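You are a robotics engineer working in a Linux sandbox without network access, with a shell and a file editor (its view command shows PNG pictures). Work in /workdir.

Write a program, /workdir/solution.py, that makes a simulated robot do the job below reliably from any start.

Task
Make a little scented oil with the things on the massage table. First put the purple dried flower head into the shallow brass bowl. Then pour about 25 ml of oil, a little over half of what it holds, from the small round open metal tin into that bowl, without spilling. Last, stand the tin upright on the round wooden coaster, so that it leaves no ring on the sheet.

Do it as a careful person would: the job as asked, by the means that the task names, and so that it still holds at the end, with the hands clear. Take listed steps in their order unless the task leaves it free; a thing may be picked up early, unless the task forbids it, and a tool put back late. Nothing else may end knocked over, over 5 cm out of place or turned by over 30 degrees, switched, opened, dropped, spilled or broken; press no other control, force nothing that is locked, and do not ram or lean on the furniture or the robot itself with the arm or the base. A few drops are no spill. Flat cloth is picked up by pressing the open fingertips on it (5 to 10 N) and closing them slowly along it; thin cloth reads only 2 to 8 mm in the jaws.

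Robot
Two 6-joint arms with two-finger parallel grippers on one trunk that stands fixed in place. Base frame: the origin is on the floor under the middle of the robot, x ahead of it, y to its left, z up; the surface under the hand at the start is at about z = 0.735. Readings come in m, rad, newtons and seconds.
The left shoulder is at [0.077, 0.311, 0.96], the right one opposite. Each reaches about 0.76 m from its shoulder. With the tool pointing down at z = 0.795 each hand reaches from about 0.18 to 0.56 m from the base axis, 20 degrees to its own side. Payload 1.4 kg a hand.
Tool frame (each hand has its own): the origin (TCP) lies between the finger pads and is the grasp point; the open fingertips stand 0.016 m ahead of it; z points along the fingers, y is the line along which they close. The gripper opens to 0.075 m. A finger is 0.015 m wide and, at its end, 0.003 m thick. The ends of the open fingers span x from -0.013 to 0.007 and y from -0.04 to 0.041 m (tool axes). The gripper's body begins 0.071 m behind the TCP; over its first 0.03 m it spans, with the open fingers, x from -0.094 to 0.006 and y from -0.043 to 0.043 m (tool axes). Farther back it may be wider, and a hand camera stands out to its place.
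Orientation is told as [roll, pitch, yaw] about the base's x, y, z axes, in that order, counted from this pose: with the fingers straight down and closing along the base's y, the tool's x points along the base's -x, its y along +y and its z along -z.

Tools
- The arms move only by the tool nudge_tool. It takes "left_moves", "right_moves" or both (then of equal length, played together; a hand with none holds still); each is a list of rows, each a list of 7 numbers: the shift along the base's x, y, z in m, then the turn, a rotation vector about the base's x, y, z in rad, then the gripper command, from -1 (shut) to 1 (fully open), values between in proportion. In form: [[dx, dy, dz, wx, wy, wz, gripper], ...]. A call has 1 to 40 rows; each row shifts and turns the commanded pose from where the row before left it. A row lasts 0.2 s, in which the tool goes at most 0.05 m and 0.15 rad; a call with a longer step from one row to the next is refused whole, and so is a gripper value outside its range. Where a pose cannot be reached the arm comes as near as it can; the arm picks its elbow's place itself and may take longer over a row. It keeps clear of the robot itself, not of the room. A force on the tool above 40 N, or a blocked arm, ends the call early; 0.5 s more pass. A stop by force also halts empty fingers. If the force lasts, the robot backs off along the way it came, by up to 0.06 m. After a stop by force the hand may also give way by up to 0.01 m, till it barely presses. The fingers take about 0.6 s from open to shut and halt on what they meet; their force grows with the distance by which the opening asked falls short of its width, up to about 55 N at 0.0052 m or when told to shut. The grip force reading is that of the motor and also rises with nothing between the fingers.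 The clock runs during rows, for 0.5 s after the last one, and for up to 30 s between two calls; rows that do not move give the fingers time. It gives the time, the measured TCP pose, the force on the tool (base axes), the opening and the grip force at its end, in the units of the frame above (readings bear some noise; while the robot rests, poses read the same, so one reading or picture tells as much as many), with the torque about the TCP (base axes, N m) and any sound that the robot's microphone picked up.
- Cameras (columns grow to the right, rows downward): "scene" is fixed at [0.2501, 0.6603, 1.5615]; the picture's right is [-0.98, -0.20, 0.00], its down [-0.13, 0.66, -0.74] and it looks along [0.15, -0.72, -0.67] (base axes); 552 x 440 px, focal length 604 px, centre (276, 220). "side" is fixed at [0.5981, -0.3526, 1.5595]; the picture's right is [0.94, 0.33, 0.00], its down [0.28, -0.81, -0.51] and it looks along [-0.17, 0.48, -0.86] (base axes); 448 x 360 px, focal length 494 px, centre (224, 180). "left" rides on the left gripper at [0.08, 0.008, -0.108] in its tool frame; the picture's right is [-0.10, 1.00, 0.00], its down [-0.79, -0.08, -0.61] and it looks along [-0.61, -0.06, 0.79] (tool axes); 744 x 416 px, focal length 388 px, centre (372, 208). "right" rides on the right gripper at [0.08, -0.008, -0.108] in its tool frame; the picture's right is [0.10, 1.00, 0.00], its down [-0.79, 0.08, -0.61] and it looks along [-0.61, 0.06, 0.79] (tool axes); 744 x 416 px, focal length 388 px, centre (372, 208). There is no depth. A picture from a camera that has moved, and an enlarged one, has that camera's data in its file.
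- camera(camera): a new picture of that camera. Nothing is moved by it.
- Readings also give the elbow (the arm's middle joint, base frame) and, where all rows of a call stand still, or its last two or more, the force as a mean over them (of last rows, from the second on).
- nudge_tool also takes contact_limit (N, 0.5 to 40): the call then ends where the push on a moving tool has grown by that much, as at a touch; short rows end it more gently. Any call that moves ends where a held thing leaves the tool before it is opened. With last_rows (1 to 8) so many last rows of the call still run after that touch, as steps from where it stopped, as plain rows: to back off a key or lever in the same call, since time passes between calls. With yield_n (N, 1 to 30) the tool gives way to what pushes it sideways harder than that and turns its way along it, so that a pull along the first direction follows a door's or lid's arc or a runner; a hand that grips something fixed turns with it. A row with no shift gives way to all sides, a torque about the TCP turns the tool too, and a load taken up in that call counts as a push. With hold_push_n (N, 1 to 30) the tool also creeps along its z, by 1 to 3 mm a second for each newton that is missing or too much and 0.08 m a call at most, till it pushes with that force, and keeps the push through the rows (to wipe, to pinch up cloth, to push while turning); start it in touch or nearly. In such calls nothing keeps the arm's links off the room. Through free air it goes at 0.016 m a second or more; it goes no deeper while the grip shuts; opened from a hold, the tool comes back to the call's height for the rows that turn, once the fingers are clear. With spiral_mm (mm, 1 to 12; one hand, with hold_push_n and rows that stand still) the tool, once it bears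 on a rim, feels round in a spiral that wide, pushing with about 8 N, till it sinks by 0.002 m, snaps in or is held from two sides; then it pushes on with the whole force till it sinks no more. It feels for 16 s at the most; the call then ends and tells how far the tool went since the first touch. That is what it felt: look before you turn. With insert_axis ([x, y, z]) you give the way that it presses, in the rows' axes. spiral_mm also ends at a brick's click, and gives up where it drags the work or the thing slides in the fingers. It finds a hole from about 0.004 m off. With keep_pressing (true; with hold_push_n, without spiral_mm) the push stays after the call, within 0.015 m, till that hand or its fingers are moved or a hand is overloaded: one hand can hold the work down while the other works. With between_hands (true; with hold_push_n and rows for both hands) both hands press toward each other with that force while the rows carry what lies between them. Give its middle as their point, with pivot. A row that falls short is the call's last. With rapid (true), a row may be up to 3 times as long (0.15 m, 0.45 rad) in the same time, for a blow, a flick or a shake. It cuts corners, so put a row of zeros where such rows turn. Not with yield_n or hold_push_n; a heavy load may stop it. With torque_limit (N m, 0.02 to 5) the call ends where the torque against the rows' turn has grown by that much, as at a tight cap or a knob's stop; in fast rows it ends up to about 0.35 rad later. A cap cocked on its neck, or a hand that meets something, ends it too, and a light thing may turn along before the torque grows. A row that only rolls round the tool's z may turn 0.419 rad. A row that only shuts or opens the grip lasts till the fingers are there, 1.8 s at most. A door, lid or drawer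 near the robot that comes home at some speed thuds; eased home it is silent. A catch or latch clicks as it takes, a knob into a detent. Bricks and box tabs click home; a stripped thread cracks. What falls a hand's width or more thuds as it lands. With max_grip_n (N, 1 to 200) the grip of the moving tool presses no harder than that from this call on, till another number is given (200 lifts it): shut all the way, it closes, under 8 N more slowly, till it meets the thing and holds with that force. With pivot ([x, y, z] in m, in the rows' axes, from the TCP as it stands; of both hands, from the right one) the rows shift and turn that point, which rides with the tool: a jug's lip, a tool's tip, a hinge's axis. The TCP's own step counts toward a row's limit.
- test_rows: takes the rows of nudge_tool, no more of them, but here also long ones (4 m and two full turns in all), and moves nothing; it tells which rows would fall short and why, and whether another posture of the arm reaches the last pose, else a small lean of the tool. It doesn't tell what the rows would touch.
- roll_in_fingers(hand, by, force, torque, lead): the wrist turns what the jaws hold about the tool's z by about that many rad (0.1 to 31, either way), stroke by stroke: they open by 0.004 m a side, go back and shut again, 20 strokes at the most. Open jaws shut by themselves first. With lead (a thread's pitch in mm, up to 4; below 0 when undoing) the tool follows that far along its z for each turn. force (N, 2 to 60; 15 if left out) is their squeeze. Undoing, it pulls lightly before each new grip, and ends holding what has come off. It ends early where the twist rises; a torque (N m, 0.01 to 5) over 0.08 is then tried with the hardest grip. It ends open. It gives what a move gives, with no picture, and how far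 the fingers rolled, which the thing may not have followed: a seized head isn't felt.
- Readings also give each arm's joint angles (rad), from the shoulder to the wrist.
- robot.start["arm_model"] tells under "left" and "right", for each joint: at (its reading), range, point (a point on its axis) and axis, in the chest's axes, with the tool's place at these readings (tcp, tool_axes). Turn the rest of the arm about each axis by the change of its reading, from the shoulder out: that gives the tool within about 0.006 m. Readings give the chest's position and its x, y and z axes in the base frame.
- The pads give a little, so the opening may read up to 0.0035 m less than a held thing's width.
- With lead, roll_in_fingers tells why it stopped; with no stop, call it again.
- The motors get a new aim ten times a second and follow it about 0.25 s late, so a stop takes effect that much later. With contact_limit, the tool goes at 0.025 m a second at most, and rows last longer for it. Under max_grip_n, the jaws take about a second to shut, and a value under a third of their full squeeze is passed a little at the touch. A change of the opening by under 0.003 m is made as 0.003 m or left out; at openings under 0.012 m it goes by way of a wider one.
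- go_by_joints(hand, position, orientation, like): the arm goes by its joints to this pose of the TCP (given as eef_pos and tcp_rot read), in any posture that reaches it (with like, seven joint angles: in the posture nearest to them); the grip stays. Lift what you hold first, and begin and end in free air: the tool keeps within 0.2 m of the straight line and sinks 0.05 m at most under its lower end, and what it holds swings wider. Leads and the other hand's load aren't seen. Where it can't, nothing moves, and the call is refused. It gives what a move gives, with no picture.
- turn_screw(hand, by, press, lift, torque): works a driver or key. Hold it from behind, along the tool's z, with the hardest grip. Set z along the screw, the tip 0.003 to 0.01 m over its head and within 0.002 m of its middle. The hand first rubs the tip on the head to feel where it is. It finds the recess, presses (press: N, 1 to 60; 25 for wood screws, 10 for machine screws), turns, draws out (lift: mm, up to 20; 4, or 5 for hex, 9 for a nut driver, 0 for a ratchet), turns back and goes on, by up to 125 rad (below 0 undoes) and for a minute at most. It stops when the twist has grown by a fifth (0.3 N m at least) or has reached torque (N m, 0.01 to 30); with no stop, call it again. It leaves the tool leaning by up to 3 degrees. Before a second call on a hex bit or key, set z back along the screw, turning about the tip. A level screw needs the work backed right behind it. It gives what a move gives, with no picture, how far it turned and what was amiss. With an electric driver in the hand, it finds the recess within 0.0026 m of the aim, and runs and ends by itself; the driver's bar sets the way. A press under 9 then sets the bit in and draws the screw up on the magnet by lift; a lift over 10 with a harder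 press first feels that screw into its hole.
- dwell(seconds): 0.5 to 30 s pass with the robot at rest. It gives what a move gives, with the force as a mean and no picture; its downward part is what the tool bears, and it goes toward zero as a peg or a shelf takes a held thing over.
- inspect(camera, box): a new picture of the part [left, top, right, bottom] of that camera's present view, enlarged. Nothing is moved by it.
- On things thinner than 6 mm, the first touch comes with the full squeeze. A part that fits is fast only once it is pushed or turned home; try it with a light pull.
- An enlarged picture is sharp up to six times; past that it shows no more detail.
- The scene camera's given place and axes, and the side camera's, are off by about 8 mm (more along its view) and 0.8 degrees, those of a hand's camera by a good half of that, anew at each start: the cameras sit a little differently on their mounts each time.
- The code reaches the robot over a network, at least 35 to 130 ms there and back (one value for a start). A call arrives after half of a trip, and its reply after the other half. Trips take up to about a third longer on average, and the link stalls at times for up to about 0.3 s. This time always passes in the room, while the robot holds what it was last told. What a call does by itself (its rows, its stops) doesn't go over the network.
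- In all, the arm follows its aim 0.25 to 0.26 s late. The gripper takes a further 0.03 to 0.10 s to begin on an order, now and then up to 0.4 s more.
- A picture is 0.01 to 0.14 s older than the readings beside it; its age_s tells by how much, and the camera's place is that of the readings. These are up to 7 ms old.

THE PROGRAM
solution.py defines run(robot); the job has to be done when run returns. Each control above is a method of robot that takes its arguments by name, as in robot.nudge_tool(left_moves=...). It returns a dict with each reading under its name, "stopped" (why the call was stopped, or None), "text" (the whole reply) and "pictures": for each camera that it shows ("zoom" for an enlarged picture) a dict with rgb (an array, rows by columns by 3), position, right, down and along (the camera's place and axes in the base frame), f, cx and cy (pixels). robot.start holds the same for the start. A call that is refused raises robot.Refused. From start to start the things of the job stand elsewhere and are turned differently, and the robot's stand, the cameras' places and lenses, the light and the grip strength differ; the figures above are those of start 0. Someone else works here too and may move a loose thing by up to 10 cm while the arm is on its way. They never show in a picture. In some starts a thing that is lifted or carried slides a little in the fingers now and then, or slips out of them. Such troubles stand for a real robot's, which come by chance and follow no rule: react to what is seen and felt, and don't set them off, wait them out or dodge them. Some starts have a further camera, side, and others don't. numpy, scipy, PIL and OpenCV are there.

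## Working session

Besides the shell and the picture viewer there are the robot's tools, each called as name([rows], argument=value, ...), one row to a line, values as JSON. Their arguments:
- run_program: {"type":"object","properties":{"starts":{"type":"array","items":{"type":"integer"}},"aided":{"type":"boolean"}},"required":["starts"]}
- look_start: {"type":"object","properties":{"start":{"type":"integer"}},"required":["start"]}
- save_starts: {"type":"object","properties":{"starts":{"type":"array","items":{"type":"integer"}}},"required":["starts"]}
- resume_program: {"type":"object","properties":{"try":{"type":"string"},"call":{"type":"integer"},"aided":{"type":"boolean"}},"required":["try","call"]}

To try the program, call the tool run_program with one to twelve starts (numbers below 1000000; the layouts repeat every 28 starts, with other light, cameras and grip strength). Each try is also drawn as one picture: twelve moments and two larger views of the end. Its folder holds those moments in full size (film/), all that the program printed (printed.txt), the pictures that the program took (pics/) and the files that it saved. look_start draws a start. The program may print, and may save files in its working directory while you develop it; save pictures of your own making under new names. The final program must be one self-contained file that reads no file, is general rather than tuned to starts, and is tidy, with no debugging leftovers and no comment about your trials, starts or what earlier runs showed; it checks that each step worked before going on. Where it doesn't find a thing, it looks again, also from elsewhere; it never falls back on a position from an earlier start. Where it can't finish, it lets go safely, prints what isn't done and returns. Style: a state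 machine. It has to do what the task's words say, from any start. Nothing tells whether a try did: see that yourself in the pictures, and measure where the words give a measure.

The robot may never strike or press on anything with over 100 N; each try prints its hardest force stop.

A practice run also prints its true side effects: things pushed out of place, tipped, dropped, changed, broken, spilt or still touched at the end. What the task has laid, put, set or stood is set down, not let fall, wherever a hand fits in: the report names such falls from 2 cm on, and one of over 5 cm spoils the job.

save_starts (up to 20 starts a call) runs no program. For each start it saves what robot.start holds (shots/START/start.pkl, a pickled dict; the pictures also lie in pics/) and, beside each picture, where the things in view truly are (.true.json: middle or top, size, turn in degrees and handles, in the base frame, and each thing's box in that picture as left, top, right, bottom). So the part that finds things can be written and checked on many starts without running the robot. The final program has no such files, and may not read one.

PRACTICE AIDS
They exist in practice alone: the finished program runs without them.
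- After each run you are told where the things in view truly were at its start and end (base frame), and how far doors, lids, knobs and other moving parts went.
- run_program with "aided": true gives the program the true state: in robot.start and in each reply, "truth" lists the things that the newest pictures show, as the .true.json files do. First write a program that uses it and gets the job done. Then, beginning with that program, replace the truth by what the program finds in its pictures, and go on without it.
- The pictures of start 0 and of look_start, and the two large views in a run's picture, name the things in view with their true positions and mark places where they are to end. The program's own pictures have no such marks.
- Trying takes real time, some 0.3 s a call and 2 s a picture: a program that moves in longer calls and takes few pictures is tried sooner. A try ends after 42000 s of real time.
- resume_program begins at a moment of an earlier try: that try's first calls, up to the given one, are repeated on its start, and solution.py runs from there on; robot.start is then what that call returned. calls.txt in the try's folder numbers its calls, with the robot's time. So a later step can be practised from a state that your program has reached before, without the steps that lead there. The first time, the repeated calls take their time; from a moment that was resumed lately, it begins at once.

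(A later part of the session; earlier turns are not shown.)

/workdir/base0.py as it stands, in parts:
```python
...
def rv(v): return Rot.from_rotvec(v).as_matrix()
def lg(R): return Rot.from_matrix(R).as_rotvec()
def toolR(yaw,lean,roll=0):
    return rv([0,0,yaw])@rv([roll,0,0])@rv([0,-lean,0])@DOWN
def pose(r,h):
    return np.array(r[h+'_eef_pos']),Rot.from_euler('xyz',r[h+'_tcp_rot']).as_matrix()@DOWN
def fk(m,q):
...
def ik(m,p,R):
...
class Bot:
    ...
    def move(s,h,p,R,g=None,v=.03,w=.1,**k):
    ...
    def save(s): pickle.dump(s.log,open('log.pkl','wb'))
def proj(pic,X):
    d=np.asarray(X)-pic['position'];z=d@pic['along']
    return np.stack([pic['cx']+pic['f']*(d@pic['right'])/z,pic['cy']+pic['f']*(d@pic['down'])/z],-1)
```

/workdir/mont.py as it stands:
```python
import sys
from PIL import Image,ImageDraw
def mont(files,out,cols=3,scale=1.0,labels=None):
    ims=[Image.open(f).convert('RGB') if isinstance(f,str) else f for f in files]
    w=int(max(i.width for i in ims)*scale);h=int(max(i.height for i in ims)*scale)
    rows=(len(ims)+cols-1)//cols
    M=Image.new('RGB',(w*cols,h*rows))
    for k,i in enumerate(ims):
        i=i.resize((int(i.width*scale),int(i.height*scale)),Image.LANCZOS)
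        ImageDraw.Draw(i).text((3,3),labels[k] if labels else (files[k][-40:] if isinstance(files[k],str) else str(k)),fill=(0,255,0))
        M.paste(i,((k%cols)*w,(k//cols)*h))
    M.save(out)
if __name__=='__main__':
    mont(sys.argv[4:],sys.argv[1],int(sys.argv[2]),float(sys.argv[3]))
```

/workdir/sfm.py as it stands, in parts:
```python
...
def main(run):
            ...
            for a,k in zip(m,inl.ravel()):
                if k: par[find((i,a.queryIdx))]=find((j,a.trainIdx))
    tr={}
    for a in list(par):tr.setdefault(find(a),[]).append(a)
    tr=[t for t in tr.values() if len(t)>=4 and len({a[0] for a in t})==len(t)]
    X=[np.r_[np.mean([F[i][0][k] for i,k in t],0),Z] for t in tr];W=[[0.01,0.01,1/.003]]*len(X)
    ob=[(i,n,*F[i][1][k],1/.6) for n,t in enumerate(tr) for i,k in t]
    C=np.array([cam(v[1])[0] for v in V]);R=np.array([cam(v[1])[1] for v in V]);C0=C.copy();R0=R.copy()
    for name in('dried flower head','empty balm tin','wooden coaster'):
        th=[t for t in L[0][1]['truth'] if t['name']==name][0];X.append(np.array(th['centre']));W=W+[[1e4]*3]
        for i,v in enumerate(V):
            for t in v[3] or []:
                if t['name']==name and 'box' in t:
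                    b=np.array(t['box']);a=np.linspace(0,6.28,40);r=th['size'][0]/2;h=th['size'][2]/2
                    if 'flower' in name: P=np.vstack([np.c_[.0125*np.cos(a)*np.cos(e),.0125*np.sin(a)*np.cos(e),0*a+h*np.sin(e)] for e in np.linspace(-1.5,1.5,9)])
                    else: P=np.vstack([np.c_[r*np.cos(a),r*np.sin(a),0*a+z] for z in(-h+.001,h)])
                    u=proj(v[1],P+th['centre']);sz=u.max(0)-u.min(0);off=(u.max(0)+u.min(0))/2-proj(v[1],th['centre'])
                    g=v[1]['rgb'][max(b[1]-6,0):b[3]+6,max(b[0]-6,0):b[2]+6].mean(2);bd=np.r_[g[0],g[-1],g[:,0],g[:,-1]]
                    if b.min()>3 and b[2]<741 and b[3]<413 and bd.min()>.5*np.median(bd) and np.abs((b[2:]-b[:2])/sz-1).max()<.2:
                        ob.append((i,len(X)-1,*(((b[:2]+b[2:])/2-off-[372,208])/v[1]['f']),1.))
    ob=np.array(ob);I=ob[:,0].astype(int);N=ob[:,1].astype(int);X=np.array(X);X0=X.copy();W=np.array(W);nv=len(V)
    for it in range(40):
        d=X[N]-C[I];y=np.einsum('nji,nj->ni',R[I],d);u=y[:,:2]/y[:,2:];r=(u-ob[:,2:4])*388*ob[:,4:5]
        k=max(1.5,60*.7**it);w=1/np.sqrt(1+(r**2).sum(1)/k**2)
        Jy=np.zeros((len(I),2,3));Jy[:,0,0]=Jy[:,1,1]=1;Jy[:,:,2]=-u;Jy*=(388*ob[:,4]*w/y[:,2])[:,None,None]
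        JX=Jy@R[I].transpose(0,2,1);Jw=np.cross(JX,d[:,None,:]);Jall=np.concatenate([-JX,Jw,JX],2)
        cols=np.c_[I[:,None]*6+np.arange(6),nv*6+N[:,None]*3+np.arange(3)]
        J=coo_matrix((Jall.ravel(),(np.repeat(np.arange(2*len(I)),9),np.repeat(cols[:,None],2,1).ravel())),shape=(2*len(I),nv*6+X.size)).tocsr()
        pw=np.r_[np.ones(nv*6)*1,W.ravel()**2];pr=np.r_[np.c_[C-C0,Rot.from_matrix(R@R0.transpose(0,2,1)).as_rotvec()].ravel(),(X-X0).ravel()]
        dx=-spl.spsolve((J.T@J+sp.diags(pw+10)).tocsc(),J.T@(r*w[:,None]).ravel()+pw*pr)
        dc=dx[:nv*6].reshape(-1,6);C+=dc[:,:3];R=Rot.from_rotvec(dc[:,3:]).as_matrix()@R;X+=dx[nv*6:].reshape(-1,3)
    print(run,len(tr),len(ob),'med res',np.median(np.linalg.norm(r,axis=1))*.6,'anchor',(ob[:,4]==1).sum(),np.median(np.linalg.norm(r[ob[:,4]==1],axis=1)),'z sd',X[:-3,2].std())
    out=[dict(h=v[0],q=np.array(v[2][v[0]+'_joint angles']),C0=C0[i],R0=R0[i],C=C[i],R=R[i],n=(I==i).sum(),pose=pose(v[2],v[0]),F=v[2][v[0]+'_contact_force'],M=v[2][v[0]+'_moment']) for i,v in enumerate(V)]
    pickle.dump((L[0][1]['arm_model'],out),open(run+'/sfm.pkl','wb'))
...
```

View /workdir/m1.png

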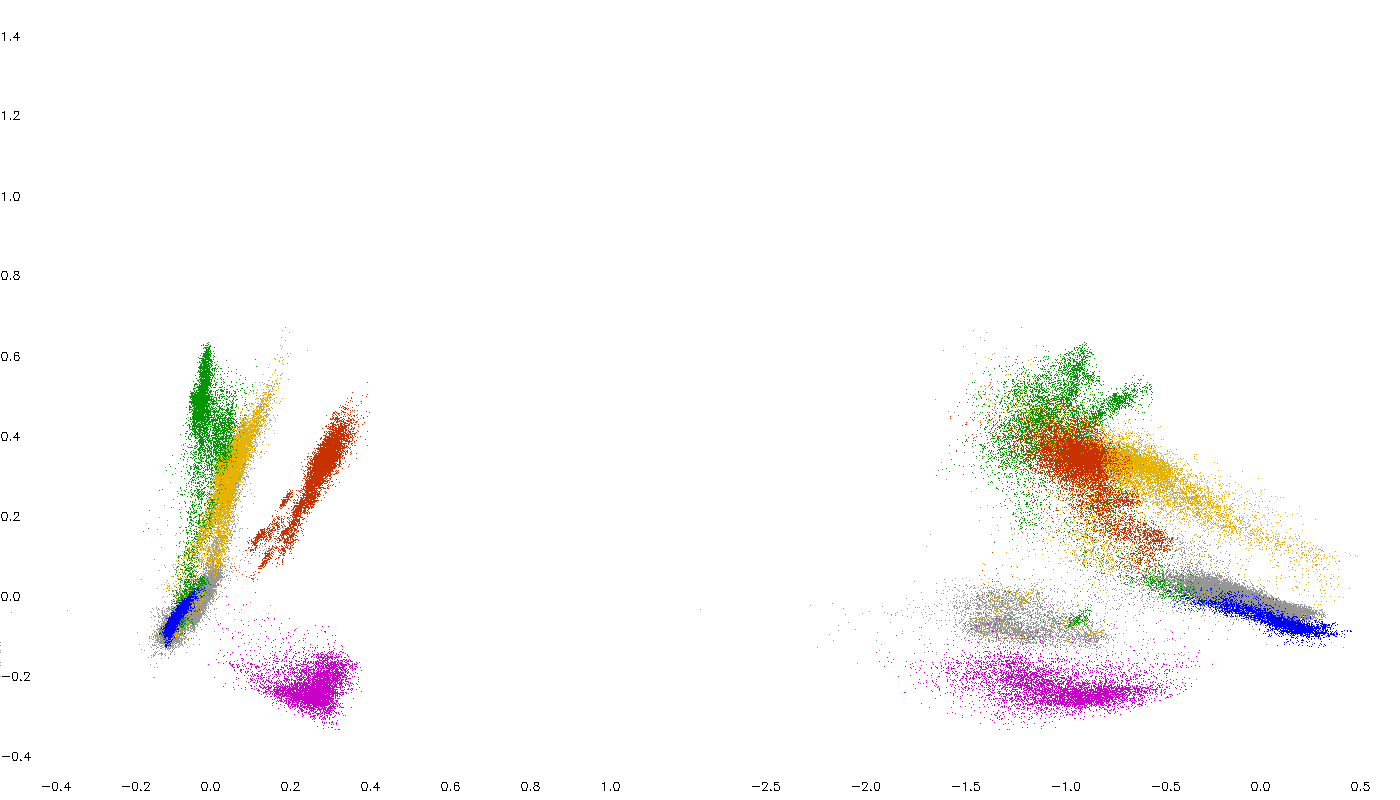

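```bash
cd /workdir && cat > vis0.py <<'E'
import numpy as np,cv2
from base0 import *
def colour(p,ref=None):
    f=np.log(cv2.GaussianBlur(p['rgb'].astype(np.float32),(0,0),.8)+4)
    F=np.stack([f[...,0]-f[...,1],f[...,1]-f[...,2],f[...,1]],-1)
    g=np.stack(np.meshgrid(np.linspace(.25,.75,100),np.linspace(-.6,.5,200),[.735]),-1).reshape(-1,3)
    g=g[(g-p['position'])@p['along']>.02]
    u=proj(p,g).astype(int);u=u[(u>=0).all(1)&(u[:,0]<f.shape[1])&(u[:,1]<f.shape[0])]
    v=F[u[:,1],u[:,0]];v=v[(v[:,1]<.2)&(v[:,0]<.22)];v=v[v[:,2]>np.percentile(v[:,2],90)-.45]
    return F-np.median(v,0)
def tangents(p,F,kind,X,size):
    a,b,l=F[...,0],F[...,1],F[...,2]
    M={'f':(a-b>.17),'c':(a-.45*b>.05)&(a+b>.22)&(a-b<.13),'b':(b>.14)&(a-.45*b<.02)}
    m=cv2.morphologyEx(M[kind].astype(np.uint8),cv2.MORPH_OPEN,np.ones((3,3)))
    n,lab,st,ce=cv2.connectedComponentsWithStats(m);u=proj(p,X);e=p['f']*size/((X-p['position'])@p['along'])
    c=[i for i in range(1,n) if np.linalg.norm(ce[i]-u)<45+.5*e and .25*e*e<st[i,4]<1.5*e*e]
    if not c or e<0: return []
    i=max(c,key=lambda i:st[i,4]);pts=cv2.convexHull(cv2.findNonZero((lab==i).astype(np.uint8)))[:,0]
    out=[]
    for t in np.arange(32)*np.pi/16:
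        d=np.array([np.cos(t),np.sin(t)]);s=pts@d;q=pts[s>s.max()-.3].mean(0);o=np.round(q+5*d).astype(int)
        if (q<3).any() or q[0]>740 or q[1]>412 or (o<0).any() or o[0]>743 or o[1]>415: continue
        w=F[max(o[1]-1,0):o[1]+2,max(o[0]-1,0):o[0]+2].reshape(-1,3)
        if w[:,2].min()<-.6 or np.abs(w[:,:2]).max()>.11: continue
        out.append([d[0],d[1],-(s.max()+.15+d@(.5-np.array([p['cx'],p['cy']])))/p['f']])
    return out
E
python3 - <<'E'
s=open('sfm.py').read()
a=s.index("    for name in('dried flower head'");b=s.index("    ob=np.array(ob)")
s=s[:a]+'''    from vis0 import colour,tangents
    T={t['name']:np.array(t['centre']) for t in L[0][1]['truth']};tg=[]
    for i,v in enumerate(V):
        Fc=colour(v[1])
        for kk,(k,name,sz) in enumerate((('f','dried flower head',.024),('c','wooden coaster',.055),('b','singing bowl',.11))):
            tg+=[(i,kk,*n,*T[name]) for n in tangents(v[1],Fc,k,T[name],sz)]
    tg=np.array(tg);TI=tg[:,0].astype(int);TK=tg[:,1].astype(int)
'''+s[b:]
s=s.replace("        pw=np.r_","""        n=np.einsum('nij,nj->ni',R[TI],tg[:,2:5]);n/=np.linalg.norm(n,axis=1)[:,None];nr=np.hypot(n[:,0],n[:,1]);dd=tg[:,5:8]-C[TI]
        hh=np.choose(TK,[np.hypot(.0123*nr,.01*n[:,2]),.0308*nr+.009*abs(n[:,2]),np.max([rr*nr+(z-.026)*n[:,2] for rr,z in PROF],0)])
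        e=(n*dd).sum(1)+hh;sc=1/np.hypot(np.linalg.norm(dd,axis=1)/388,np.choose(TK,[.0007,.0003,BS]));rt=e*sc;wt=1/np.sqrt(1+rt**2/k**2)
        Jt=coo_matrix(((np.c_[-n,np.cross(n,dd)]*(sc*wt)[:,None]).ravel(),(np.repeat(np.arange(len(TI)),6),(TI[:,None]*6+np.arange(6)).ravel())),shape=(len(TI),J.shape[1])).tocsr()
        pw=np.r_""").replace("J.T@J+","J.T@J+Jt.T@Jt+").replace("+pw*pr","+Jt.T@(rt*wt)+pw*pr")
s=s.replace("(ob[:,4]==1).sum(),np.median(np.linalg.norm(r[ob[:,4]==1],axis=1))","len(tg),np.median(abs(rt))")
s=s.replace("    out=[dict","""    el=np.degrees(np.arcsin(n[:,2]))
    for kk in range(3): print(kk,[(a,round(float(np.median(e[m]))*1e3,1)) for a in range(-70,80,10) for m in [(TK==kk)&(abs(el-a)<5)] if m.sum()>3])
    out=[dict""").replace("n=(I==i).sum()","n=(I==i).sum(),nt=(TI==i).sum()")
s=s.replace("Z=.737","Z=.738;BS=.002;PROF=[(.035,0),(.048,.006),(.056,.016),(.06,.03),(.059,.042),(.056,.052)]").replace("range(40)","range(25)")
open('sfm.py','w').write(s)
E
time python3 sfm.py runs/003_start2 runs/003_start3 runs/003_start12; python3 - <<'E'
from base0 import *
np.set_printoptions(precision=1,suppress=True,linewidth=200)
m,o=pickle.load(open('runs/003_start2/sfm.pkl','rb'))
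for v in o[:16]+o[-10:]:
    p,Q=v['pose'];E=v['R']@v['R0'].T
    print(v['h'][0],v['n'],np.round(v['q'],1),'cam',(v['C']-v['C0'])*1e3,'tcp',(v['C']+E@(p-v['C0'])-p)*1e3,'rot tool',Q.T@np.degrees(lg(E)))
E
```

```text
runs/003_start2 592 4367 med res 0.5793507453287223 anchor 2775 0.6445199302453986 z sd 0.0018001568907983609
0 [(-60, -1.3), (-50, -2.3), (-40, -2.4), (-30, -2.1), (-20, -1.7), (-10, -1.3), (0, -1.1), (10, -0.9), (20, -0.9), (30, -1.0), (40, -1.3), (50, -1.5), (60, -1.3), (70, -0.4)]
1 [(-70, 1.7), (-60, 1.8), (-50, 1.3), (-40, 1.6), (-30, 1.2), (-20, 0.9), (-10, 0.7), (0, 0.4), (10, 0.5), (20, 0.7), (30, 0.8), (40, 0.8), (50, 0.8), (60, 0.7), (70, 0.7)]
2 [(-60, -0.6), (-50, -0.5), (-40, -1.0), (-30, 0.3), (-20, 0.4), (-10, 0.7), (0, 1.2), (10, 0.4), (20, -0.1), (30, 0.0), (40, 0.3), (50, 0.1), (60, 0.1), (70, -0.3)]
runs/003_start3 636 4434 med res 0.5260870854023457 anchor 2627 0.7025151720096108 z sd 0.001766716164656959
0 [(-70, 1.5), (-60, -1.7), (-50, -1.7), (-40, -1.9), (-30, -1.9), (-20, -1.6), (-10, -0.8), (0, -0.5), (10, -0.6), (20, -1.1), (30, -1.5), (40, -1.5), (50, -1.9), (60, -1.4), (70, -1.1)]
1 [(-70, 3.5), (-60, 2.3), (-50, 1.8), (-40, 1.6), (-30, 1.7), (-20, 1.3), (-10, 0.9), (0, 0.6), (10, 0.8), (20, 0.9), (30, 1.1), (40, 1.2), (50, 1.2), (60, 1.2), (70, 1.4)]
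2 [(-70, -0.3), (-60, -0.5), (-50, -0.9), (-40, -1.2), (-30, 0.2), (-20, 0.3), (-10, 0.6), (0, 1.1), (10, 0.4), (20, -0.4), (30, -0.0), (40, 0.5), (50, 0.3), (60, 0.1), (70, 0.1)]
runs/003_start12 667 5059 med res 0.5217137754924794 anchor 2480 0.5772383907439451 z sd 0.0016001538910948743
0 [(-60, -1.2), (-50, -1.5), (-40, -1.4), (-30, -1.2), (-20, -1.0), (-10, -0.4), (0, -0.1), (10, -0.2), (20, -0.7), (30, -1.3), (40, -1.5), (50, -1.6), (60, -1.3), (70, 0.5)]
1 [(-70, 1.1), (-60, 1.3), (-50, 1.5), (-40, 1.3), (-30, 0.9), (-20, 0.6), (-10, 0.6), (0, 0.2), (10, 0.6), (20, 0.5), (30, 0.6), (40, 0.8), (50, 0.8), (60, 1.0), (70, 1.1)]
2 [(-60, -0.2), (-50, -0.6), (-40, -0.7), (-30, 0.8), (-20, 1.0), (-10, 1.3), (0, 1.4), (10, 0.5), (20, -0.1), (30, 0.2), (40, 0.4), (50, 0.2), (60, -0.1), (70, -0.3)]
r 99 [0.4 0.1 0.  1.7 1.4 1.6 0.4] cam [-8.9 14.  -9. ] tcp [-6.5  8.1 -7.4] rot tool [ 0.6 -1.1  3.4]
l 6 [-0.4  0.1  0.   1.6  1.4  1.6 -0.4] cam [ 0.9  9.4 -4.1] tcp [8.1 4.4 2.2] rot tool [-0.2 -4.3  3.6]
r 157 [0.5 0.6 0.  1.2 1.2 1.7 0.6] cam [-3.5 13.  -8.9] tcp [-2.6  7.2 -7.1] rot tool [ 0.5 -0.8  3.4]
r 66 [-0.5  0.4  0.   1.8  0.6  1.  -0.9] cam [-10.2   8.8  -3.8] tcp [-7.3  4.4 -4.9] rot tool [0.7 0.4 2.9]
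r 71 [ 0.2 -0.1  0.   2.2  0.6  1.4 -0.4] cam [-10.3  10.9  -6.1] tcp [-6.5  5.7 -5.9] rot tool [ 1.  -0.1  3.2]
r 118 [0.5 0.1 0.  1.9 0.8 1.8 0.7] cam [-0.7 14.8 -7.6] tcp [-0.5  8.7 -5.9] rot tool [ 0.5 -1.   3.4]
r 95 [ 0.3  0.7  0.   1.3  0.7  1.4 -0.2] cam [-8.8 12.4 -5. ] tcp [-5.6  7.3 -5.6] rot tool [1.  0.1 2.9]
r 79 [-0.4  0.5  0.   1.7  0.7  1.1 -0.8] cam [-9.9  8.4 -3.8] tcp [-7.3  3.7 -4.8] rot tool [0.7 0.4 3. ]
r 95 [ 0.3 -0.   0.   1.8  0.9  1.4 -0.4] cam [-11.7   9.3  -6.8] tcp [-7.3  4.8 -6.5] rot tool [ 1.  -0.1  3.1]
r 35 [0.6 0.6 0.  1.7 0.3 2.  0.5] cam [ 2.2 11.1 -7.1] tcp [ 2.2  5.4 -6. ] rot tool [ 0.7 -0.3  3.1]
r 175 [-0.2  0.7  0.   1.   1.2  1.5 -0.4] cam [-7.2  9.8 -3.3] tcp [-5.8  4.4 -3.4] rot tool [0.7 0.1 3. ]
r 54 [ 0.3  0.9  0.   1.   0.8  1.3 -0.6] cam [-12.6   7.   -5.2] tcp [-7.5  2.7 -6.3] rot tool [1.2 0.5 3.2]
r 134 [-0.   0.2  0.   2.   0.4  1.6  0. ] cam [-3.6 12.3 -6.1] tcp [-3.3  7.  -5.1] rot tool [ 0.5 -0.3  3. ]
r 77 [0.2 0.1 0.  2.  0.6 1.9 0.4] cam [ 1.6 10.8 -5.5] tcp [-0.1  5.1 -4.5] rot tool [ 0.6 -0.2  3.4]
r 110 [0.  0.6 0.  1.3 0.9 1.7 0.2] cam [-0.5 12.1 -7.1] tcp [-0.9  6.7 -5.7] rot tool [ 0.5 -0.5  3.1]
r 53 [0.5 0.9 0.  1.1 0.6 2.  0.5] cam [  1.3  11.7 -10.1] tcp [ 1.6  6.2 -8.4] rot tool [ 0.7 -0.5  3.1]
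l 60 [0.8 0.2 0.  2.2 0.3 2.  0.7] cam [1.2 5.  2.7] tcp [ 0.9 -3.3  5.3] rot tool [ 2.2 -1.2  3. ]
l 12 [ 0.7  0.5  0.   1.7  0.3  1.4 -0.3] cam [ 4.6 -5.7  4.4] tcp [-0.2 -9.3  9.1] rot tool [ 0.  -2.4  4. ]
l 75 [0.7 0.6 0.  1.5 0.6 1.8 0.4] cam [3.3 4.2 0.6] tcp [ 2.7 -4.2  4.4] rot tool [ 1.9 -2.   3.3]
l 21 [ 0.8  0.9  0.   1.   0.8  1.4 -0.4] cam [ 5.2 -5.2  0.8] tcp [ 1.6 -8.4  5.5] rot tool [-0.6 -2.5  3.7]
l 48 [0.9 0.7 0.  1.1 1.  1.8 0.2] cam [ 5.4 -1.1 -3.8] tcp [ 3.  -8.2 -0.3] rot tool [ 1.2 -2.3  3.1]
l 51 [1.1 0.5 0.  1.7 0.4 2.1 0.7] cam [1.  3.9 0.6] tcp [-0.8 -3.2  2.8] rot tool [ 1.8 -1.1  2.8]
l 76 [0.5 1.  0.  0.7 1.4 1.7 0.2] cam [ 4.6  3.6 -4.2] tcp [ 6.3 -4.5 -0.7] rot tool [ 1.4 -2.5  3.2]
l 13 [ 0.7  0.4  0.   1.4  0.9  1.4 -0.6] cam [ 1.6 -9.   2.3] tcp [ -1.2 -11.9   6.8] rot tool [-1.  -2.4  3.6]
l 57 [1.1 0.1 0.  2.1 0.7 2.2 0.9] cam [0.2 3.7 2.3] tcp [-0.7 -3.2  2.8] rot tool [ 1.9 -0.5  2.4]
l 47 [ 0.4  0.6  0.   1.2  1.2  1.4 -0.6] cam [ 6.4 -3.7 -2.3] tcp [ 4.6 -8.9  2.9] rot tool [-0.8 -3.   4. ]
real	2m3.099s
user	2m18.909s
sys	0m11.476s
```

```bash
cd /workdir && cat > fitm.py <<'E'
from base0 import *
import sys
np.set_printoptions(precision=2,suppress=True,linewidth=200)
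def design(m,v,prev):
    P,Q,pts,ax=fk(m,v['q']);j=[0,1,3,4,5,6];pts=pts[j];ax=ax[j];q=v['q'][j]
    J=np.vstack([np.cross(ax,v['C0']-pts).T,ax.T])
    g=np.array([0,0,-9.81]);ms=[(1,1.,(pts[1]+pts[2])/2),(2,.9,(pts[2]+pts[3])/2),(3,.45,(pts[3]+pts[4])/2),(4,.4,P+Q@[-.044,0,-.15]),(5,.7,P+Q@[-.03,0,-.09])]
    tau=np.array([sum(mm*np.cross(c-pts[i],g)@ax[i] for k,mm,c in ms if k>=i) for i in range(6)])
    M=np.zeros((6,6));M[:3,:3]=Q;M[3:,3:]=Q
    B=np.eye(6);B[:3,3:]=np.cross(np.eye(3),v['C0']-pts[0]).T
    return dict(off=J,mount=M,sag=(J*tau)[:,1:],play=(J*np.tanh(tau/.02))[:,3:],dirn=J*np.sign(q-prev[j]),gain=J*(q-[0,.5,1.5,.8,1.57,0]),base=B),tau
for run in sys.argv[1:]:
  m,o=pickle.load(open(run+'/sfm.pkl','rb'))
  for h in('right','left'):
    vs=[v for v in o if v['h']==h];D=[design(m[h],v,vs[max(i-1,0)]['q'])[0] for i,v in enumerate(vs)]
    ok=[i for i,v in enumerate(vs) if v['n']>25]
    for keys in(['off','mount'],['off','mount','sag'],['off','mount','sag','play'],['off','mount','sag','dirn'],['off','mount','sag','gain'],['off','mount','sag','base']):
        A=[];y=[]
        for i in ok:
            v=vs[i];T=np.eye(6);T[:3,3:]=np.cross(np.eye(3),v['R0']@[0,-.05,.25]).T;T=np.diag([1e3]*3+[57.3*5]*3)@T
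            A.append(T@np.hstack([D[i][k] for k in keys]));y.append(T@np.r_[v['C']-v['C0'],lg(v['R']@v['R0'].T)])
        A=np.vstack(A);y=np.hstack(y);sd=np.hstack([dict(off=[.05]*6,mount=[.003]*3+[.006]*3,sag=[.01,.01,.05,.1,.2],play=[.02]*3,dirn=[.02]*6,gain=[.05]*6,base=[.005]*6)[k] for k in keys])
        x=np.linalg.solve(A.T@A+np.diag(1/sd**2),A.T@y);r=(y-A@x).reshape(-1,6)
        print(run[-3:],h[0],keys[-1],'rms mm',r[:,:3].std(0),'deg',r[:,3:].std(0)/5,'off',np.degrees(x[:6]),'mnt',x[6:9]*1e3,np.degrees(x[12:]))
E
python3 fitm.py runs/003_start2 runs/003_start3 runs/003_start12
```

```text
rt2 r mount rms mm [0.9  1.25 1.52] deg [0.19 0.21 0.19] off [-0.11 -0.37  0.76 -0.75  0.68  3.18] mnt [4.09 6.62 3.55] []
rt2 r sag rms mm [0.91 1.25 1.21] deg [0.17 0.16 0.18] off [-0.06 -1.31  1.88 -0.68  0.71  3.24] mnt [4.26 6.37 6.25] [ 0.07 -0.24  0.76  0.57 -3.82]
rt2 r play rms mm [0.83 1.24 1.19] deg [0.17 0.16 0.18] off [-0.06 -1.29  2.05 -0.78  0.7   3.24] mnt [4.25 6.3  6.14] [ 0.07 -0.27  0.57 -0.03 -0.43  0.19  0.08 -0.1 ]
rt2 r dirn rms mm [0.87 1.15 1.23] deg [0.18 0.15 0.12] off [-0.05 -1.21  1.9  -0.68  0.72  3.25] mnt [4.55 6.35 5.98] [ 0.07 -0.26  0.79  0.32 -2.45 -0.09 -0.01 -0.    0.02 -0.07 -0.02]
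rt2 r gain rms mm [0.87 1.21 1.13] deg [0.18 0.16 0.19] off [-0.06 -0.54  2.24 -1.02  0.71  3.25] mnt [4.21 6.24 6.09] [-0.02 -0.31  1.34  1.82 -7.24  0.07  0.85  0.3   0.6   0.61  0.1 ]
rt2 r base rms mm [0.79 1.04 0.64] deg [0.12 0.16 0.17] off [-0.3  -0.27  1.07 -0.39  0.57  3.09] mnt [2.78 4.67 5.43] [ 0.04 -0.22  0.7   0.8  -5.55 -0.16  0.14 -0.14 -0.29 -0.57 -0.  ]
rt2 l mount rms mm [0.64 0.86 1.56] deg [0.16 0.13 0.18] off [ 0.   -0.47  1.32 -2.81 -1.33 -3.51] mnt [-1.39 -1.05 -2.48] []
rt2 l sag rms mm [0.47 0.71 1.08] deg [0.15 0.13 0.17] off [ 0.03 -1.86  1.86 -2.73 -1.28 -3.5 ] mnt [-1.84 -1.24 -0.22] [ 0.1  -0.06  0.34  1.22  4.51]
rt2 l play rms mm [0.44 0.7  1.07] deg [0.17 0.13 0.16] off [ 0.03 -1.85  1.9  -2.51 -1.29 -3.52] mnt [-1.81 -1.28 -0.31] [ 0.1  -0.07  0.36  1.48  0.12 -0.26 -0.07  0.17]
rt2 l dirn rms mm [0.54 0.67 0.86] deg [0.14 0.13 0.14] off [ 0.07 -2.15  2.35 -2.64 -1.15 -3.43] mnt [-1.57 -1.09 -0.33] [ 0.14 -0.18  0.33  1.25  2.22 -0.08 -0.09 -0.   -0.05 -0.06 -0.06]
rt2 l gain rms mm [0.49 0.71 1.09] deg [0.14 0.13 0.16] off [ 0.03 -1.55  0.93 -2.45 -1.28 -3.48] mnt [-1.94 -1.23  0.1 ] [ 0.06  0.12 -0.18 -0.19  5.44  0.01  0.34  0.02 -0.35 -0.61 -0.08]
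rt2 l base rms mm [0.51 0.67 0.62] deg [0.07 0.11 0.13] off [-0.01 -0.52  1.08 -2.91 -1.65 -3.4 ] mnt [-4.18 -0.93  0.3 ] [ 0.04 -0.04  0.25  0.33  3.87 -0.23  0.18  0.07  0.3  -0.54  0.  ]
rt3 r mount rms mm [2.69 1.29 1.9 ] deg [0.4  0.19 0.13] off [ 0.78 -0.08  0.54  0.1   2.17  0.21] mnt [-7.59  2.86  8.01] []
rt3 r sag rms mm [2.76 1.24 1.83] deg [0.39 0.18 0.13] off [ 0.75 -0.47  0.65  0.17  2.14  0.18] mnt [-7.84  2.92  8.75] [ 0.04 -0.02  0.13  0.45  6.92]
rt3 r play rms mm [2.67 1.25 1.85] deg [0.38 0.16 0.14] off [ 0.79 -0.48  0.49 -0.15  2.11  0.19] mnt [-7.74  2.7   9.01] [ 0.04  0.   -0.21 -0.08  1.05  0.6   0.1   0.2 ]
rt3 r dirn rms mm [2.41 1.26 1.74] deg [0.38 0.18 0.12] off [ 0.8  -0.42 -0.02  0.17  2.13  0.21] mnt [-7.49  2.79  8.4 ] [ 0.04  0.1  -0.05  0.76  7.84 -0.18  0.02  0.04 -0.02  0.03 -0.13]
rt3 r gain rms mm [1.81 1.27 1.34] deg [0.37 0.24 0.19] off [ 0.85 -7.67  0.01  0.81  2.15  0.16] mnt [-6.48  3.18  9.89] [ 0.88 -0.04 -0.62  1.81  8.79 -0.53 -4.97  0.89 -0.1   0.69 -0.26]
rt3 r base rms mm [0.67 0.97 0.61] deg [0.12 0.12 0.15] off [-0.09 -0.02  1.35 -0.23  2.06 -0.54] mnt [-7.28 -1.14 10.4 ] [ 0.05 -0.05  0.43  0.74  2.39  0.01  0.52  0.09 -0.29 -1.11 -0.  ]
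rt3 l mount rms mm [0.64 1.9  1.3 ] deg [0.16 0.21 0.13] off [-0.67  0.62 -0.78  1.77 -0.58 -4.32] mnt [-1.72  0.66  4.76] []
rt3 l sag rms mm [0.71 1.9  1.09] deg [0.17 0.22 0.12] off [-0.63  1.29 -2.    1.79 -0.5  -4.3 ] mnt [-1.61  0.95  3.84] [-0.06  0.24 -0.34  0.14  4.34]
rt3 l play rms mm [0.71 1.9  1.1 ] deg [0.16 0.21 0.12] off [-0.63  1.28 -2.01  1.55 -0.46 -4.32] mnt [-1.6   0.98  3.9 ] [-0.06  0.24 -0.34 -0.6   0.27  0.25  0.13  0.19]
rt3 l dirn rms mm [0.8  1.69 1.08] deg [0.17 0.21 0.08] off [-0.6   1.39 -1.54  1.85 -0.51 -4.25] mnt [-1.2   1.16  3.44] [-0.06  0.13 -0.52 -0.13  0.74 -0.14 -0.01  0.03 -0.01 -0.05 -0.06]
rt3 l gain rms mm [0.82 1.13 1.05] deg [0.17 0.2  0.19] off [-0.17  0.39 -1.2   1.33 -0.49 -4.28] mnt [-0.67  0.96  2.7 ] [ 0.06  0.06  0.02  3.4  -1.48 -1.07 -0.76  0.17  0.45  1.5  -0.28]
rt3 l base rms mm [0.49 0.98 0.75] deg [0.13 0.14 0.12] off [-0.27 -0.98 -0.37  1.84 -0.48 -3.96] mnt [0.02 0.58 1.6 ] [ 0.06  0.26 -0.06 -0.02  6.11  0.6  -0.09 -0.25 -0.23 -0.27  0.  ]
t12 r mount rms mm [1.22 2.18 1.7 ] deg [0.12 0.18 0.16] off [ 0.54  1.11 -1.18  2.57  2.46 -0.34] mnt [-2.6   0.17  7.59] []
t12 r sag rms mm [1.14 2.13 1.24] deg [0.11 0.19 0.18] off [ 0.55  1.69 -2.1   2.92  2.46 -0.33] mnt [-2.06  0.11  9.06] [-0.05  0.08  0.51  1.55  2.55]
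t12 r play rms mm [1.14 2.12 1.24] deg [0.11 0.2  0.17] off [ 0.55  1.69 -2.1   2.62  2.46 -0.33] mnt [-2.05  0.1   9.05] [-0.05  0.08  0.5   1.77  0.46  0.3  -0.03  0.06]
t12 r dirn rms mm [0.93 1.12 1.11] deg [0.1  0.2  0.12] off [ 0.41  1.68 -2.37  2.92  2.38 -0.41] mnt [-1.59  0.72  8.55] [-0.03  0.11  0.43  1.01  1.91 -0.24 -0.05  0.03  0.03 -0.1  -0.07]
t12 r gain rms mm [0.66 1.21 1.18] deg [0.13 0.21 0.16] off [ 1.16  2.09 -2.42  2.63  2.44 -0.37] mnt [-0.99  0.33  7.76] [-0.06  0.08  0.9   0.04 -0.13 -1.22  0.38  0.5   0.7  -0.74 -0.18]
t12 r base rms mm [0.82 0.88 0.58] deg [0.09 0.13 0.16] off [ 0.66 -1.06  0.77  3.24  2.17 -0.09] mnt [0.56 0.29 5.95] [ 0.07 -0.17  0.51  0.86  5.26  0.61  0.23 -0.36 -0.24 -0.24  0.01]
t12 l mount rms mm [0.8  1.25 0.86] deg [0.2  0.2  0.18] off [ 0.73 -0.63  0.72 -0.88  1.77  0.28] mnt [-5.48 -0.75  7.73] []
t12 l sag rms mm [0.83 1.04 0.77] deg [0.16 0.14 0.18] off [ 0.72 -1.32 -0.39 -0.87  1.66  0.27] mnt [-5.75 -0.83  9.  ] [ 0.07  0.21  0.64  0.22 -1.38]
t12 l play rms mm [0.82 1.05 0.77] deg [0.16 0.14 0.18] off [ 0.73 -1.3  -0.4  -0.9   1.67  0.28] mnt [-5.74 -0.81  9.02] [ 0.07  0.21  0.6  -0.14 -0.43  0.05  0.03 -0.04]
t12 l dirn rms mm [0.67 0.79 0.75] deg [0.16 0.13 0.17] off [ 0.74 -1.22 -0.39 -0.92  1.67  0.28] mnt [-5.42 -0.74  8.58] [ 0.07  0.21  0.57  0.23 -2.97 -0.12 -0.01  0.02 -0.   -0.05 -0.17]
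t12 l gain rms mm [0.76 0.97 0.73] deg [0.16 0.14 0.17] off [ 0.86 -2.49  0.04 -0.96  1.69  0.33] mnt [-5.97 -0.84  8.97] [ 0.21  0.12  0.81 -0.95 -1.95 -0.23 -0.82  0.2   0.3  -0.7  -0.23]
t12 l base rms mm [0.68 0.79 0.85] deg [0.1  0.15 0.17] off [ 0.48 -1.35 -0.08 -0.64  1.54  0.06] mnt [-6.45  0.14  7.44] [ 0.08  0.18  0.57  0.73  1.    0.03 -0.14 -0.17  0.03 -0.49 -0.  ]
```

```bash
cd /workdir && python3 - <<'E'
from base0 import *
np.set_printoptions(precision=1,suppress=True,linewidth=200)
j=[0,1,3,4,5,6]
for s in (2,3,12):
  L=pickle.load(open(f'runs/003_start{s}/log.pkl','rb'));m=L[0][1]['arm_model']['right'];pp,RR=pose(L[0][1],'right');E=[];D=[]
  for e in [e for e in L if e[0]=='move' and e[1]=='right'][:-1]:
    q=ik(m,e[2],e[3]);q1=ik(m,e[2]+.1*(pp-e[2]),rv(.1*lg(RR@e[3].T))@e[3]);pp,RR=e[2:4]
    E.append((e[4]['right_joint angles']-q)[j]*1e3);D.append(np.sign(q-q1)[j])
    if s==2 and len(E)<12: print(E[-1],D[-1],(fk(m,e[4]['right_joint angles'])[0]-pose(e[4],'right')[0])*1e3)
  E=np.array(E);D=np.array(D)
  print(s,'plus',[(round(np.median(E[D[:,k]>0,k]),1).item(),round(np.std(E[D[:,k]>0,k]),1).item()) for k in range(6)])
  print(s,'minus',[(round(np.median(E[D[:,k]<0,k]),1).item(),round(np.std(E[D[:,k]<0,k]),1).item()) for k in range(6)])
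E
cat base0.py > solution.py; cat >> solution.py <<'E'
def run(robot):
    b=Bot(robot)
    b.move('left',np.array([.33,.35,.98]),toolR(0,0))
    for yaw,lean in((0,0),(1.2,0),(-.8,.5),(.4,.8)):
        p=np.array([.45,-.2,.86]);R=toolR(yaw,lean);b.move('right',p,R)
        for c in('scene','side'):
            pic=robot.start['pictures'][c]
            for x,r in(([-.02,0,-.05],70),([.08,-.008,-.108],36)):
                u=proj(pic,p+R@x)
                try:b.pic(c,[u[0]-r,u[1]-r,u[0]+r,u[1]+r])
                except robot.Refused as e: print(e)
    for g in(1,.6,-.3,-1):
        b.move('right',p,R,g=g);b.pic('right')
    b.move('right',p,R,g=1)
    for lean in(.7,.85):
      for r in np.arange(.63,.72,.01):
        P=np.array([.06+r*np.cos(.4),-.3+r*np.sin(.4),.77])
        t=robot.test_rows(right_moves=[[*map(float,P-p),*map(float,lg(toolR(.4,lean)@R.T)),1]])['text']
        if 'short' in t: print(lean,round(r,3),t);break
    b.save()
E
```

```text
[ -5.7  -4.    3.9  -0.6  -8.6 -10.2] [ 1.  1. -1. -1.  1.  1.] [ 0.3  0.3 -0.3]
[  6.5 -12.6   9.5  -8.8  10.3  11.5] [-1.  1. -1.  1. -1. -1.] [-0.2  0.3  0.4]
[-0.7 10.8 -6.5 -7.7 -1.4 -8. ] [ 1. -1.  1.  1.  1.  1.] [-0.4 -0.4 -0.4]
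[-0.6 -8.8 11.  -9.4 -5.9 -7.8] [ 1.  1. -1.  1.  1.  1.] [-0.3  0.2  0.1]
[  6.8 -20.3  29.8 -22.5   8.3   8.8] [-1.  1. -1.  1. -1. -1.] [-0.3  0.4  0.1]
[  8.7 -15.3  16.6 -12.5   7.2   7.9] [-1.  1. -1.  1. -1. -1.] [0.3 0.2 0.2]
[ 6.7  0.  12.4 -6.  -1.6  5.2] [ 1. -1. -1.  1.  1.  1.] [0.3 0.1 0.2]
[  0.3 -11.9   3.6  12.1  -3.5  -6.9] [ 1.  1. -1. -1.  1.  1.] [ 0.3 -0.3  0.6]
[  0.7 -13.9   5.8   0.7   5.2   4.2] [-1.  1. -1.  1. -1. -1.] [-0.1 -0.2  0.1]
[  0.5 -15.   11.5   7.    4.5   4.8] [ 1.  1. -1. -1. -1. -1.] [ 0.3 -0.   0.4]
[ 8.1  5.7 -3.1  6.3 -5.5 -6.8] [-1. -1.  1. -1.  1.  1.] [-0.2 -0.1  0. ]
2 plus [(0.1, 3.1), (-14.0, 5.2), (2.8, 5.2), (-9.3, 5.6), (-5.5, 3.0), (-4.8, 4.2)]
2 minus [(6.1, 2.7), (6.4, 3.1), (12.2, 9.7), (2.5, 6.2), (4.8, 2.2), (7.9, 2.3)]
3 plus [(0.9, 2.1), (-11.0, 8.5), (-1.2, 5.3), (-4.5, 7.9), (-2.7, 3.3), (-2.0, 4.2)]
3 minus [(6.9, 3.6), (11.1, 3.3), (11.9, 11.2), (5.1, 5.1), (9.6, 2.9), (5.0, 3.8)]
12 plus [(-2.7, 2.7), (-2.7, 13.2), (-14.9, 6.2), (-3.1, 10.8), (-6.3, 2.8), (-2.5, 2.8)]
12 minus [(5.5, 2.0), (19.1, 4.5), (2.2, 19.7), (6.1, 5.1), (5.8, 2.7), (8.2, 3.0)]
```

run_program(starts=[9], aided=true)

```text
start 9: the program ran to its end; ended at 25 s after 43 calls; force stops 0; side effects: none; picture: runs/004_start9/film.png
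truly, at the start (base frame, m): dried flower head middle [0.394, 0.147, 0.745], turned 150.0 degrees; singing bowl middle [0.39, -0.13, 0.761], turned -52.0 degrees; empty balm tin middle [0.467, -0.39, 0.748], turned 13.0 degrees; wooden coaster middle [0.721, -0.312, 0.744], turned -134.0 degrees; howlite stone middle [0.54, 0.083, 0.746], turned 0.0 degrees
truly, at the end (base frame, m): dried flower head middle [0.394, 0.147, 0.745], turned 150.0 degrees; singing bowl middle [0.39, -0.13, 0.761], turned -52.0 degrees; empty balm tin middle [0.467, -0.39, 0.748], turned 13.0 degrees; wooden coaster middle [0.721, -0.312, 0.744], turned -134.0 degrees; howlite stone middle [0.54, 0.083, 0.746], turned 0.0 degrees
left t 3.0 [0.33 0.35 0.98] err [-1.2 -0.5  0.7] [0.4  0.17 0.17] [-5.1, -1.7, -3.3] 0.0749 0.0 None
right t 5.2 [ 0.45 -0.2   0.86] err [-2.3 -1.1  3.6] [-0.23  0.   -0.06] [-8.6, -1.9, -0.8] 0.0749 0.2 None
right t 8.7 [ 0.45 -0.2   0.86] err [-1.5 -2.2 -4.6] [-0.23  0.83 -0.58] [-3.4, -1.5, -1.8] 0.0749 0.0 None
right t 14.0 [ 0.45 -0.2   0.86] err [ 0.4 -0.8 -3.7] [ 0.1   0.8  -0.04] [2.1, -0.2, -1.2] 0.0749 0.0 None
right t 17.7 [ 0.45 -0.2   0.86] err [-0.2  1.3 -2.9] [-0.26  0.82 -0.43] [3.9, 1.0, -0.3] 0.0749 0.0 None
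right t 19.0 [ 0.45 -0.2   0.86] err [-0.2  1.3 -2.9] [-0.26  0.82 -0.43] [3.7, 1.8, -0.7] 0.0749 0.0 None
right t 20.2 [ 0.45 -0.2   0.86] err [-0.6  0.7 -2.7] [-0.01  0.55 -0.14] [2.5, 0.5, -1.4] 0.0601 0.1 None
right t 21.3 [ 0.45 -0.2   0.86] err [-0.6  0.6 -2.6] [-0.01  0.55 -0.14] [3.3, 1.1, -0.5] 0.0261 0.1 None
right t 22.4 [ 0.45 -0.2   0.86] err [-0.6  0.5 -2.6] [-0.01  0.55 -0.2 ] [3.7, 0.9, -1.4] 0.0 45.1 None
right t 23.8 [ 0.45 -0.2   0.86] err [-0.6  0.5 -2.6] [-0.01  0.55 -0.2 ] [2.4, 1.2, -0.3] 0.0749 0.0 None
0.7 0.67 right hand would fall short: row 1 (row 1: the arm is stretched; short by 0.011 m and 0.0 rad; no clear posture reaches the last pose from here; it does with the tool turned by [0.401, -0.227, 0.244] rad about the base axes)
0.85 0.7 right hand would fall short: row 1 (row 1: the arm is stretched; short by 0.013 m and 0.0 rad; no clear posture reaches the last pose from here; it does with the tool turned by [0.209, -0.489, 0.0] rad about the base axes)
```

```bash
cd /workdir && ls runs/004_start9/pics/*zoom.png | wc -l; python3 mont.py m1.png 4 0.8 $(ls runs/004_start9/pics/*zoom.png | sed -n '1,2p;5,7p;9,11p;13,16p')
```

```text
16
```

View /workdir/m1.png

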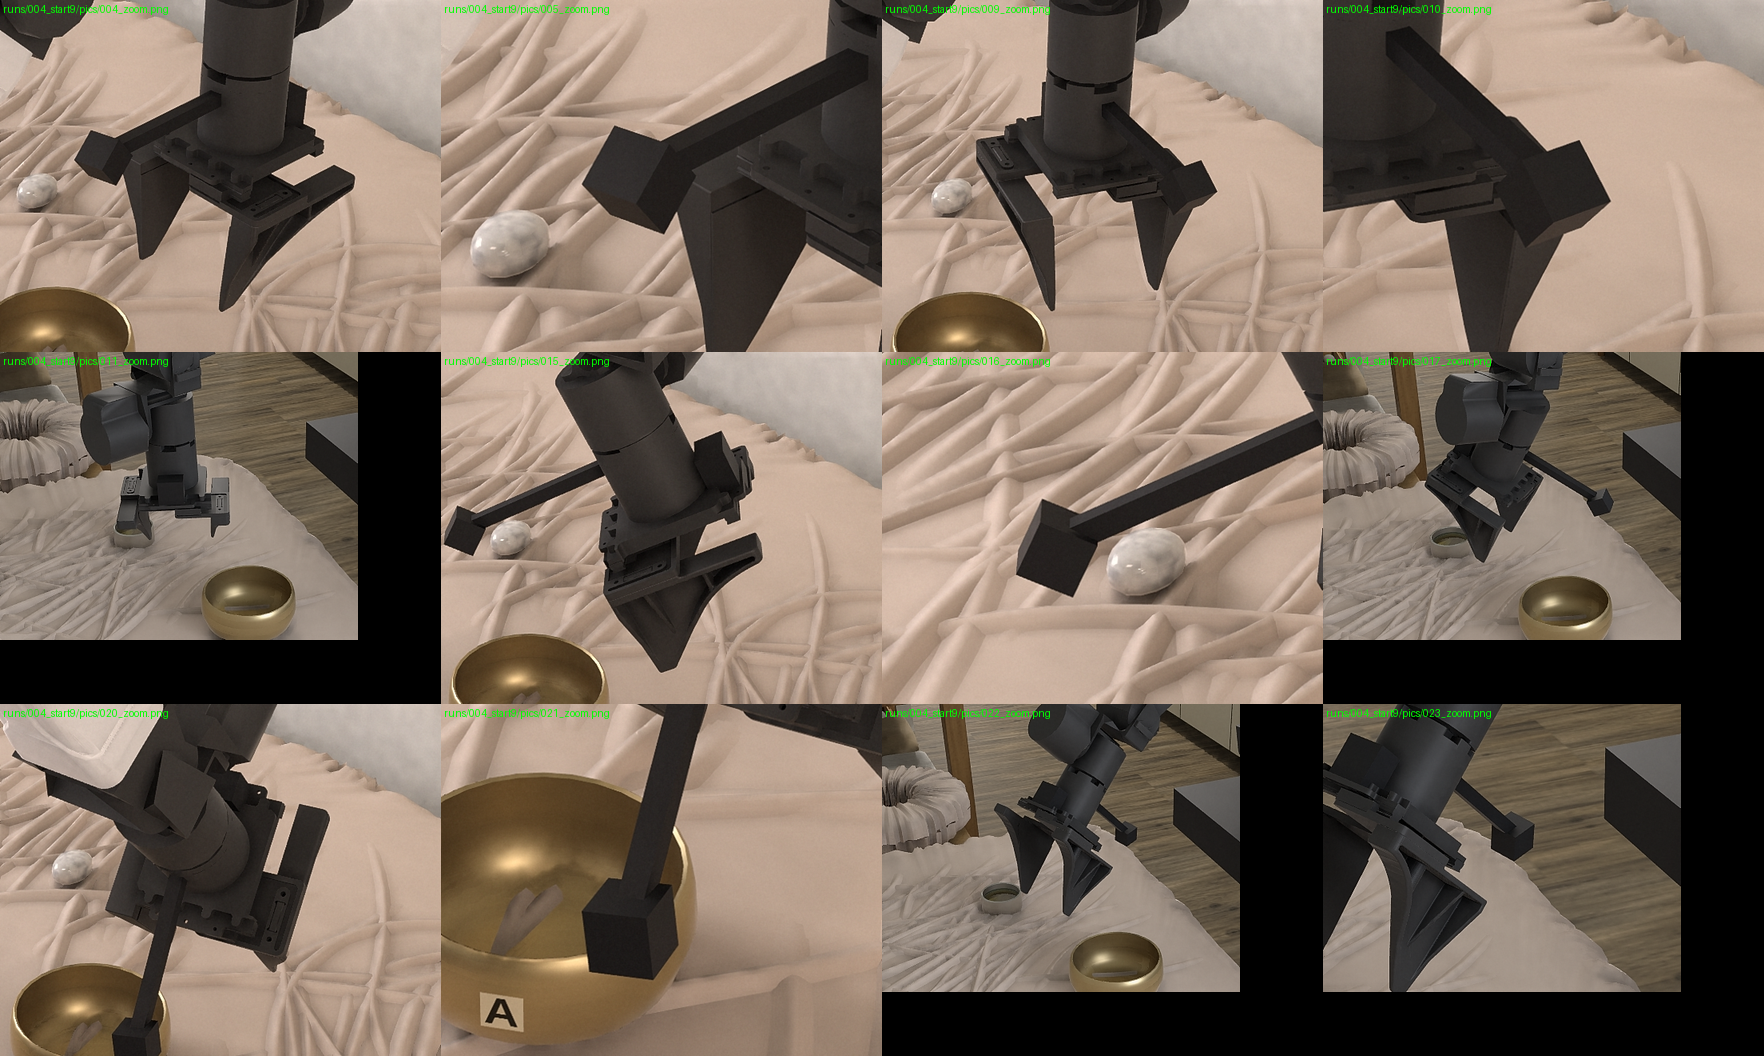

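```bash
cd /workdir && cat > tips.py <<'E'
from base0 import *
import cv2
from PIL import Image
from mont import mont
np.set_printoptions(precision=2,suppress=True,linewidth=200)
out={};ims=[]
for s in range(18):
    d=pickle.load(open(f'shots/{s}/start.pkl','rb'))
    for h in('left','right'):
        p=d['pictures'][h];P,Q=pose(d,h);g=p['rgb'].max(2).astype(np.float32);U=[]
        for sg in(-1,1):
            u=proj(p,P+Q@[-.003,sg*.039,.016]);x0,y0=int(u[0]-50),int(u[1]-35)
            c=cv2.resize(g[y0:y0+75,x0:x0+100],None,fx=4,fy=4,interpolation=cv2.INTER_CUBIC)
            m=c<(np.percentile(c,4)+np.percentile(c,60))/2
            n,lab,st,_=cv2.connectedComponentsWithStats(cv2.morphologyEx(m.astype(np.uint8),cv2.MORPH_OPEN,np.ones((7,7))));i=1+np.argmax(st[1:,4]*(st[1:,1]+st[1:,3]==300));top=st[i,1]
            U.append([x0+(np.nonzero(lab[top:top+16]==i)[1].mean()+.5)/4,y0+top/4])
            if s in(1,2): ims.append(Image.fromarray(p['rgb'][y0:y0+75,x0:x0+100]).resize((400,300),Image.BICUBIC))
        U=np.array(U);Rc=Q.T@np.array([p['right'],p['down'],p['along']]).T;c=Q.T@(p['position']-P)
        ray=np.c_[(U-[372,208])/p['f'],[1,1]]@Rc.T;X=c+ray*((.016-c[2])/ray[:,2])[:,None]
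        out.setdefault(h,[]).append(np.r_[U.ravel(),X[:,:2].mean(0)*1e3,(X[1]-X[0])[:2]*1e3])
for h in out:
    a=np.array(out[h]);print(h);print(a[:,4:].T.round(1));print(np.median(a,0))
print(c,Rc)
mont(ims,'m1.png',4,.8)
E
python3 tips.py
```

```text
left
[[ 9.5  4.4 12.4  3.8 10.8  7.3  1.7  6.1 -1.3  4.   6.5  8.2  9.4  7.3  6.3  4.2 -2.6  2. ]
 [ 3.4  1.9 -0.   7.1 -0.9  4.8  2.7  3.5 -5.  -1.4  2.3  2.2  3.5  4.  -8.   5.   0.6 -1. ]
 [ 3.6 -0.2 -1.   1.4 -3.9  6.8 -0.1  0.4 -9.6 -1.5 -0.1  5.6 -5.7 -0.6 -1.6 13.1 -0.4  0.1]
 [82.4 74.8 79.7 97.3 78.5 93.3 82.9 80.3 93.1 75.5 86.4 90.3 75.6 73.7 82.5 93.3 83.1 78.6]]
[264.9  172.38 482.95 150.75   6.17   2.25  -0.17  82.48]
right
[[ 6.2  2.3 -2.4  8.2  3.7  8.5  9.7 12.   2.9 11.7  7.1  9.8  0.1  3.4  2.7  5.1  6.9  7.1]
 [ 8.2 -1.  -5.3  0.2  6.7 -3.   1.9  2.1 -3.2 -5.5 -3.6 -0.1  1.   5.8 -0.7  1.7  0.5  2.5]
 [ 4.9  0.1 -0.1  0.3  2.9  7.4  7.4  2.8 -0.1  2.6 -0.1  0.3 -1.4 -0.2  7.6 -3.6 -0.7  0.9]
 [85.1 85.1 83.9 86.6 87.7 69.6 83.7 86.4 81.8 90.5 81.1 79.5 84.2 79.3 69.4 75.4 79.6 78.9]]
[265.14 154.75 481.77 168.75   6.56   0.36   0.28  82.76]
[ 0.08 -0.01 -0.11] [[ 0.1  -0.79 -0.61]
 [ 1.    0.08  0.06]
 [ 0.   -0.61  0.79]]
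```

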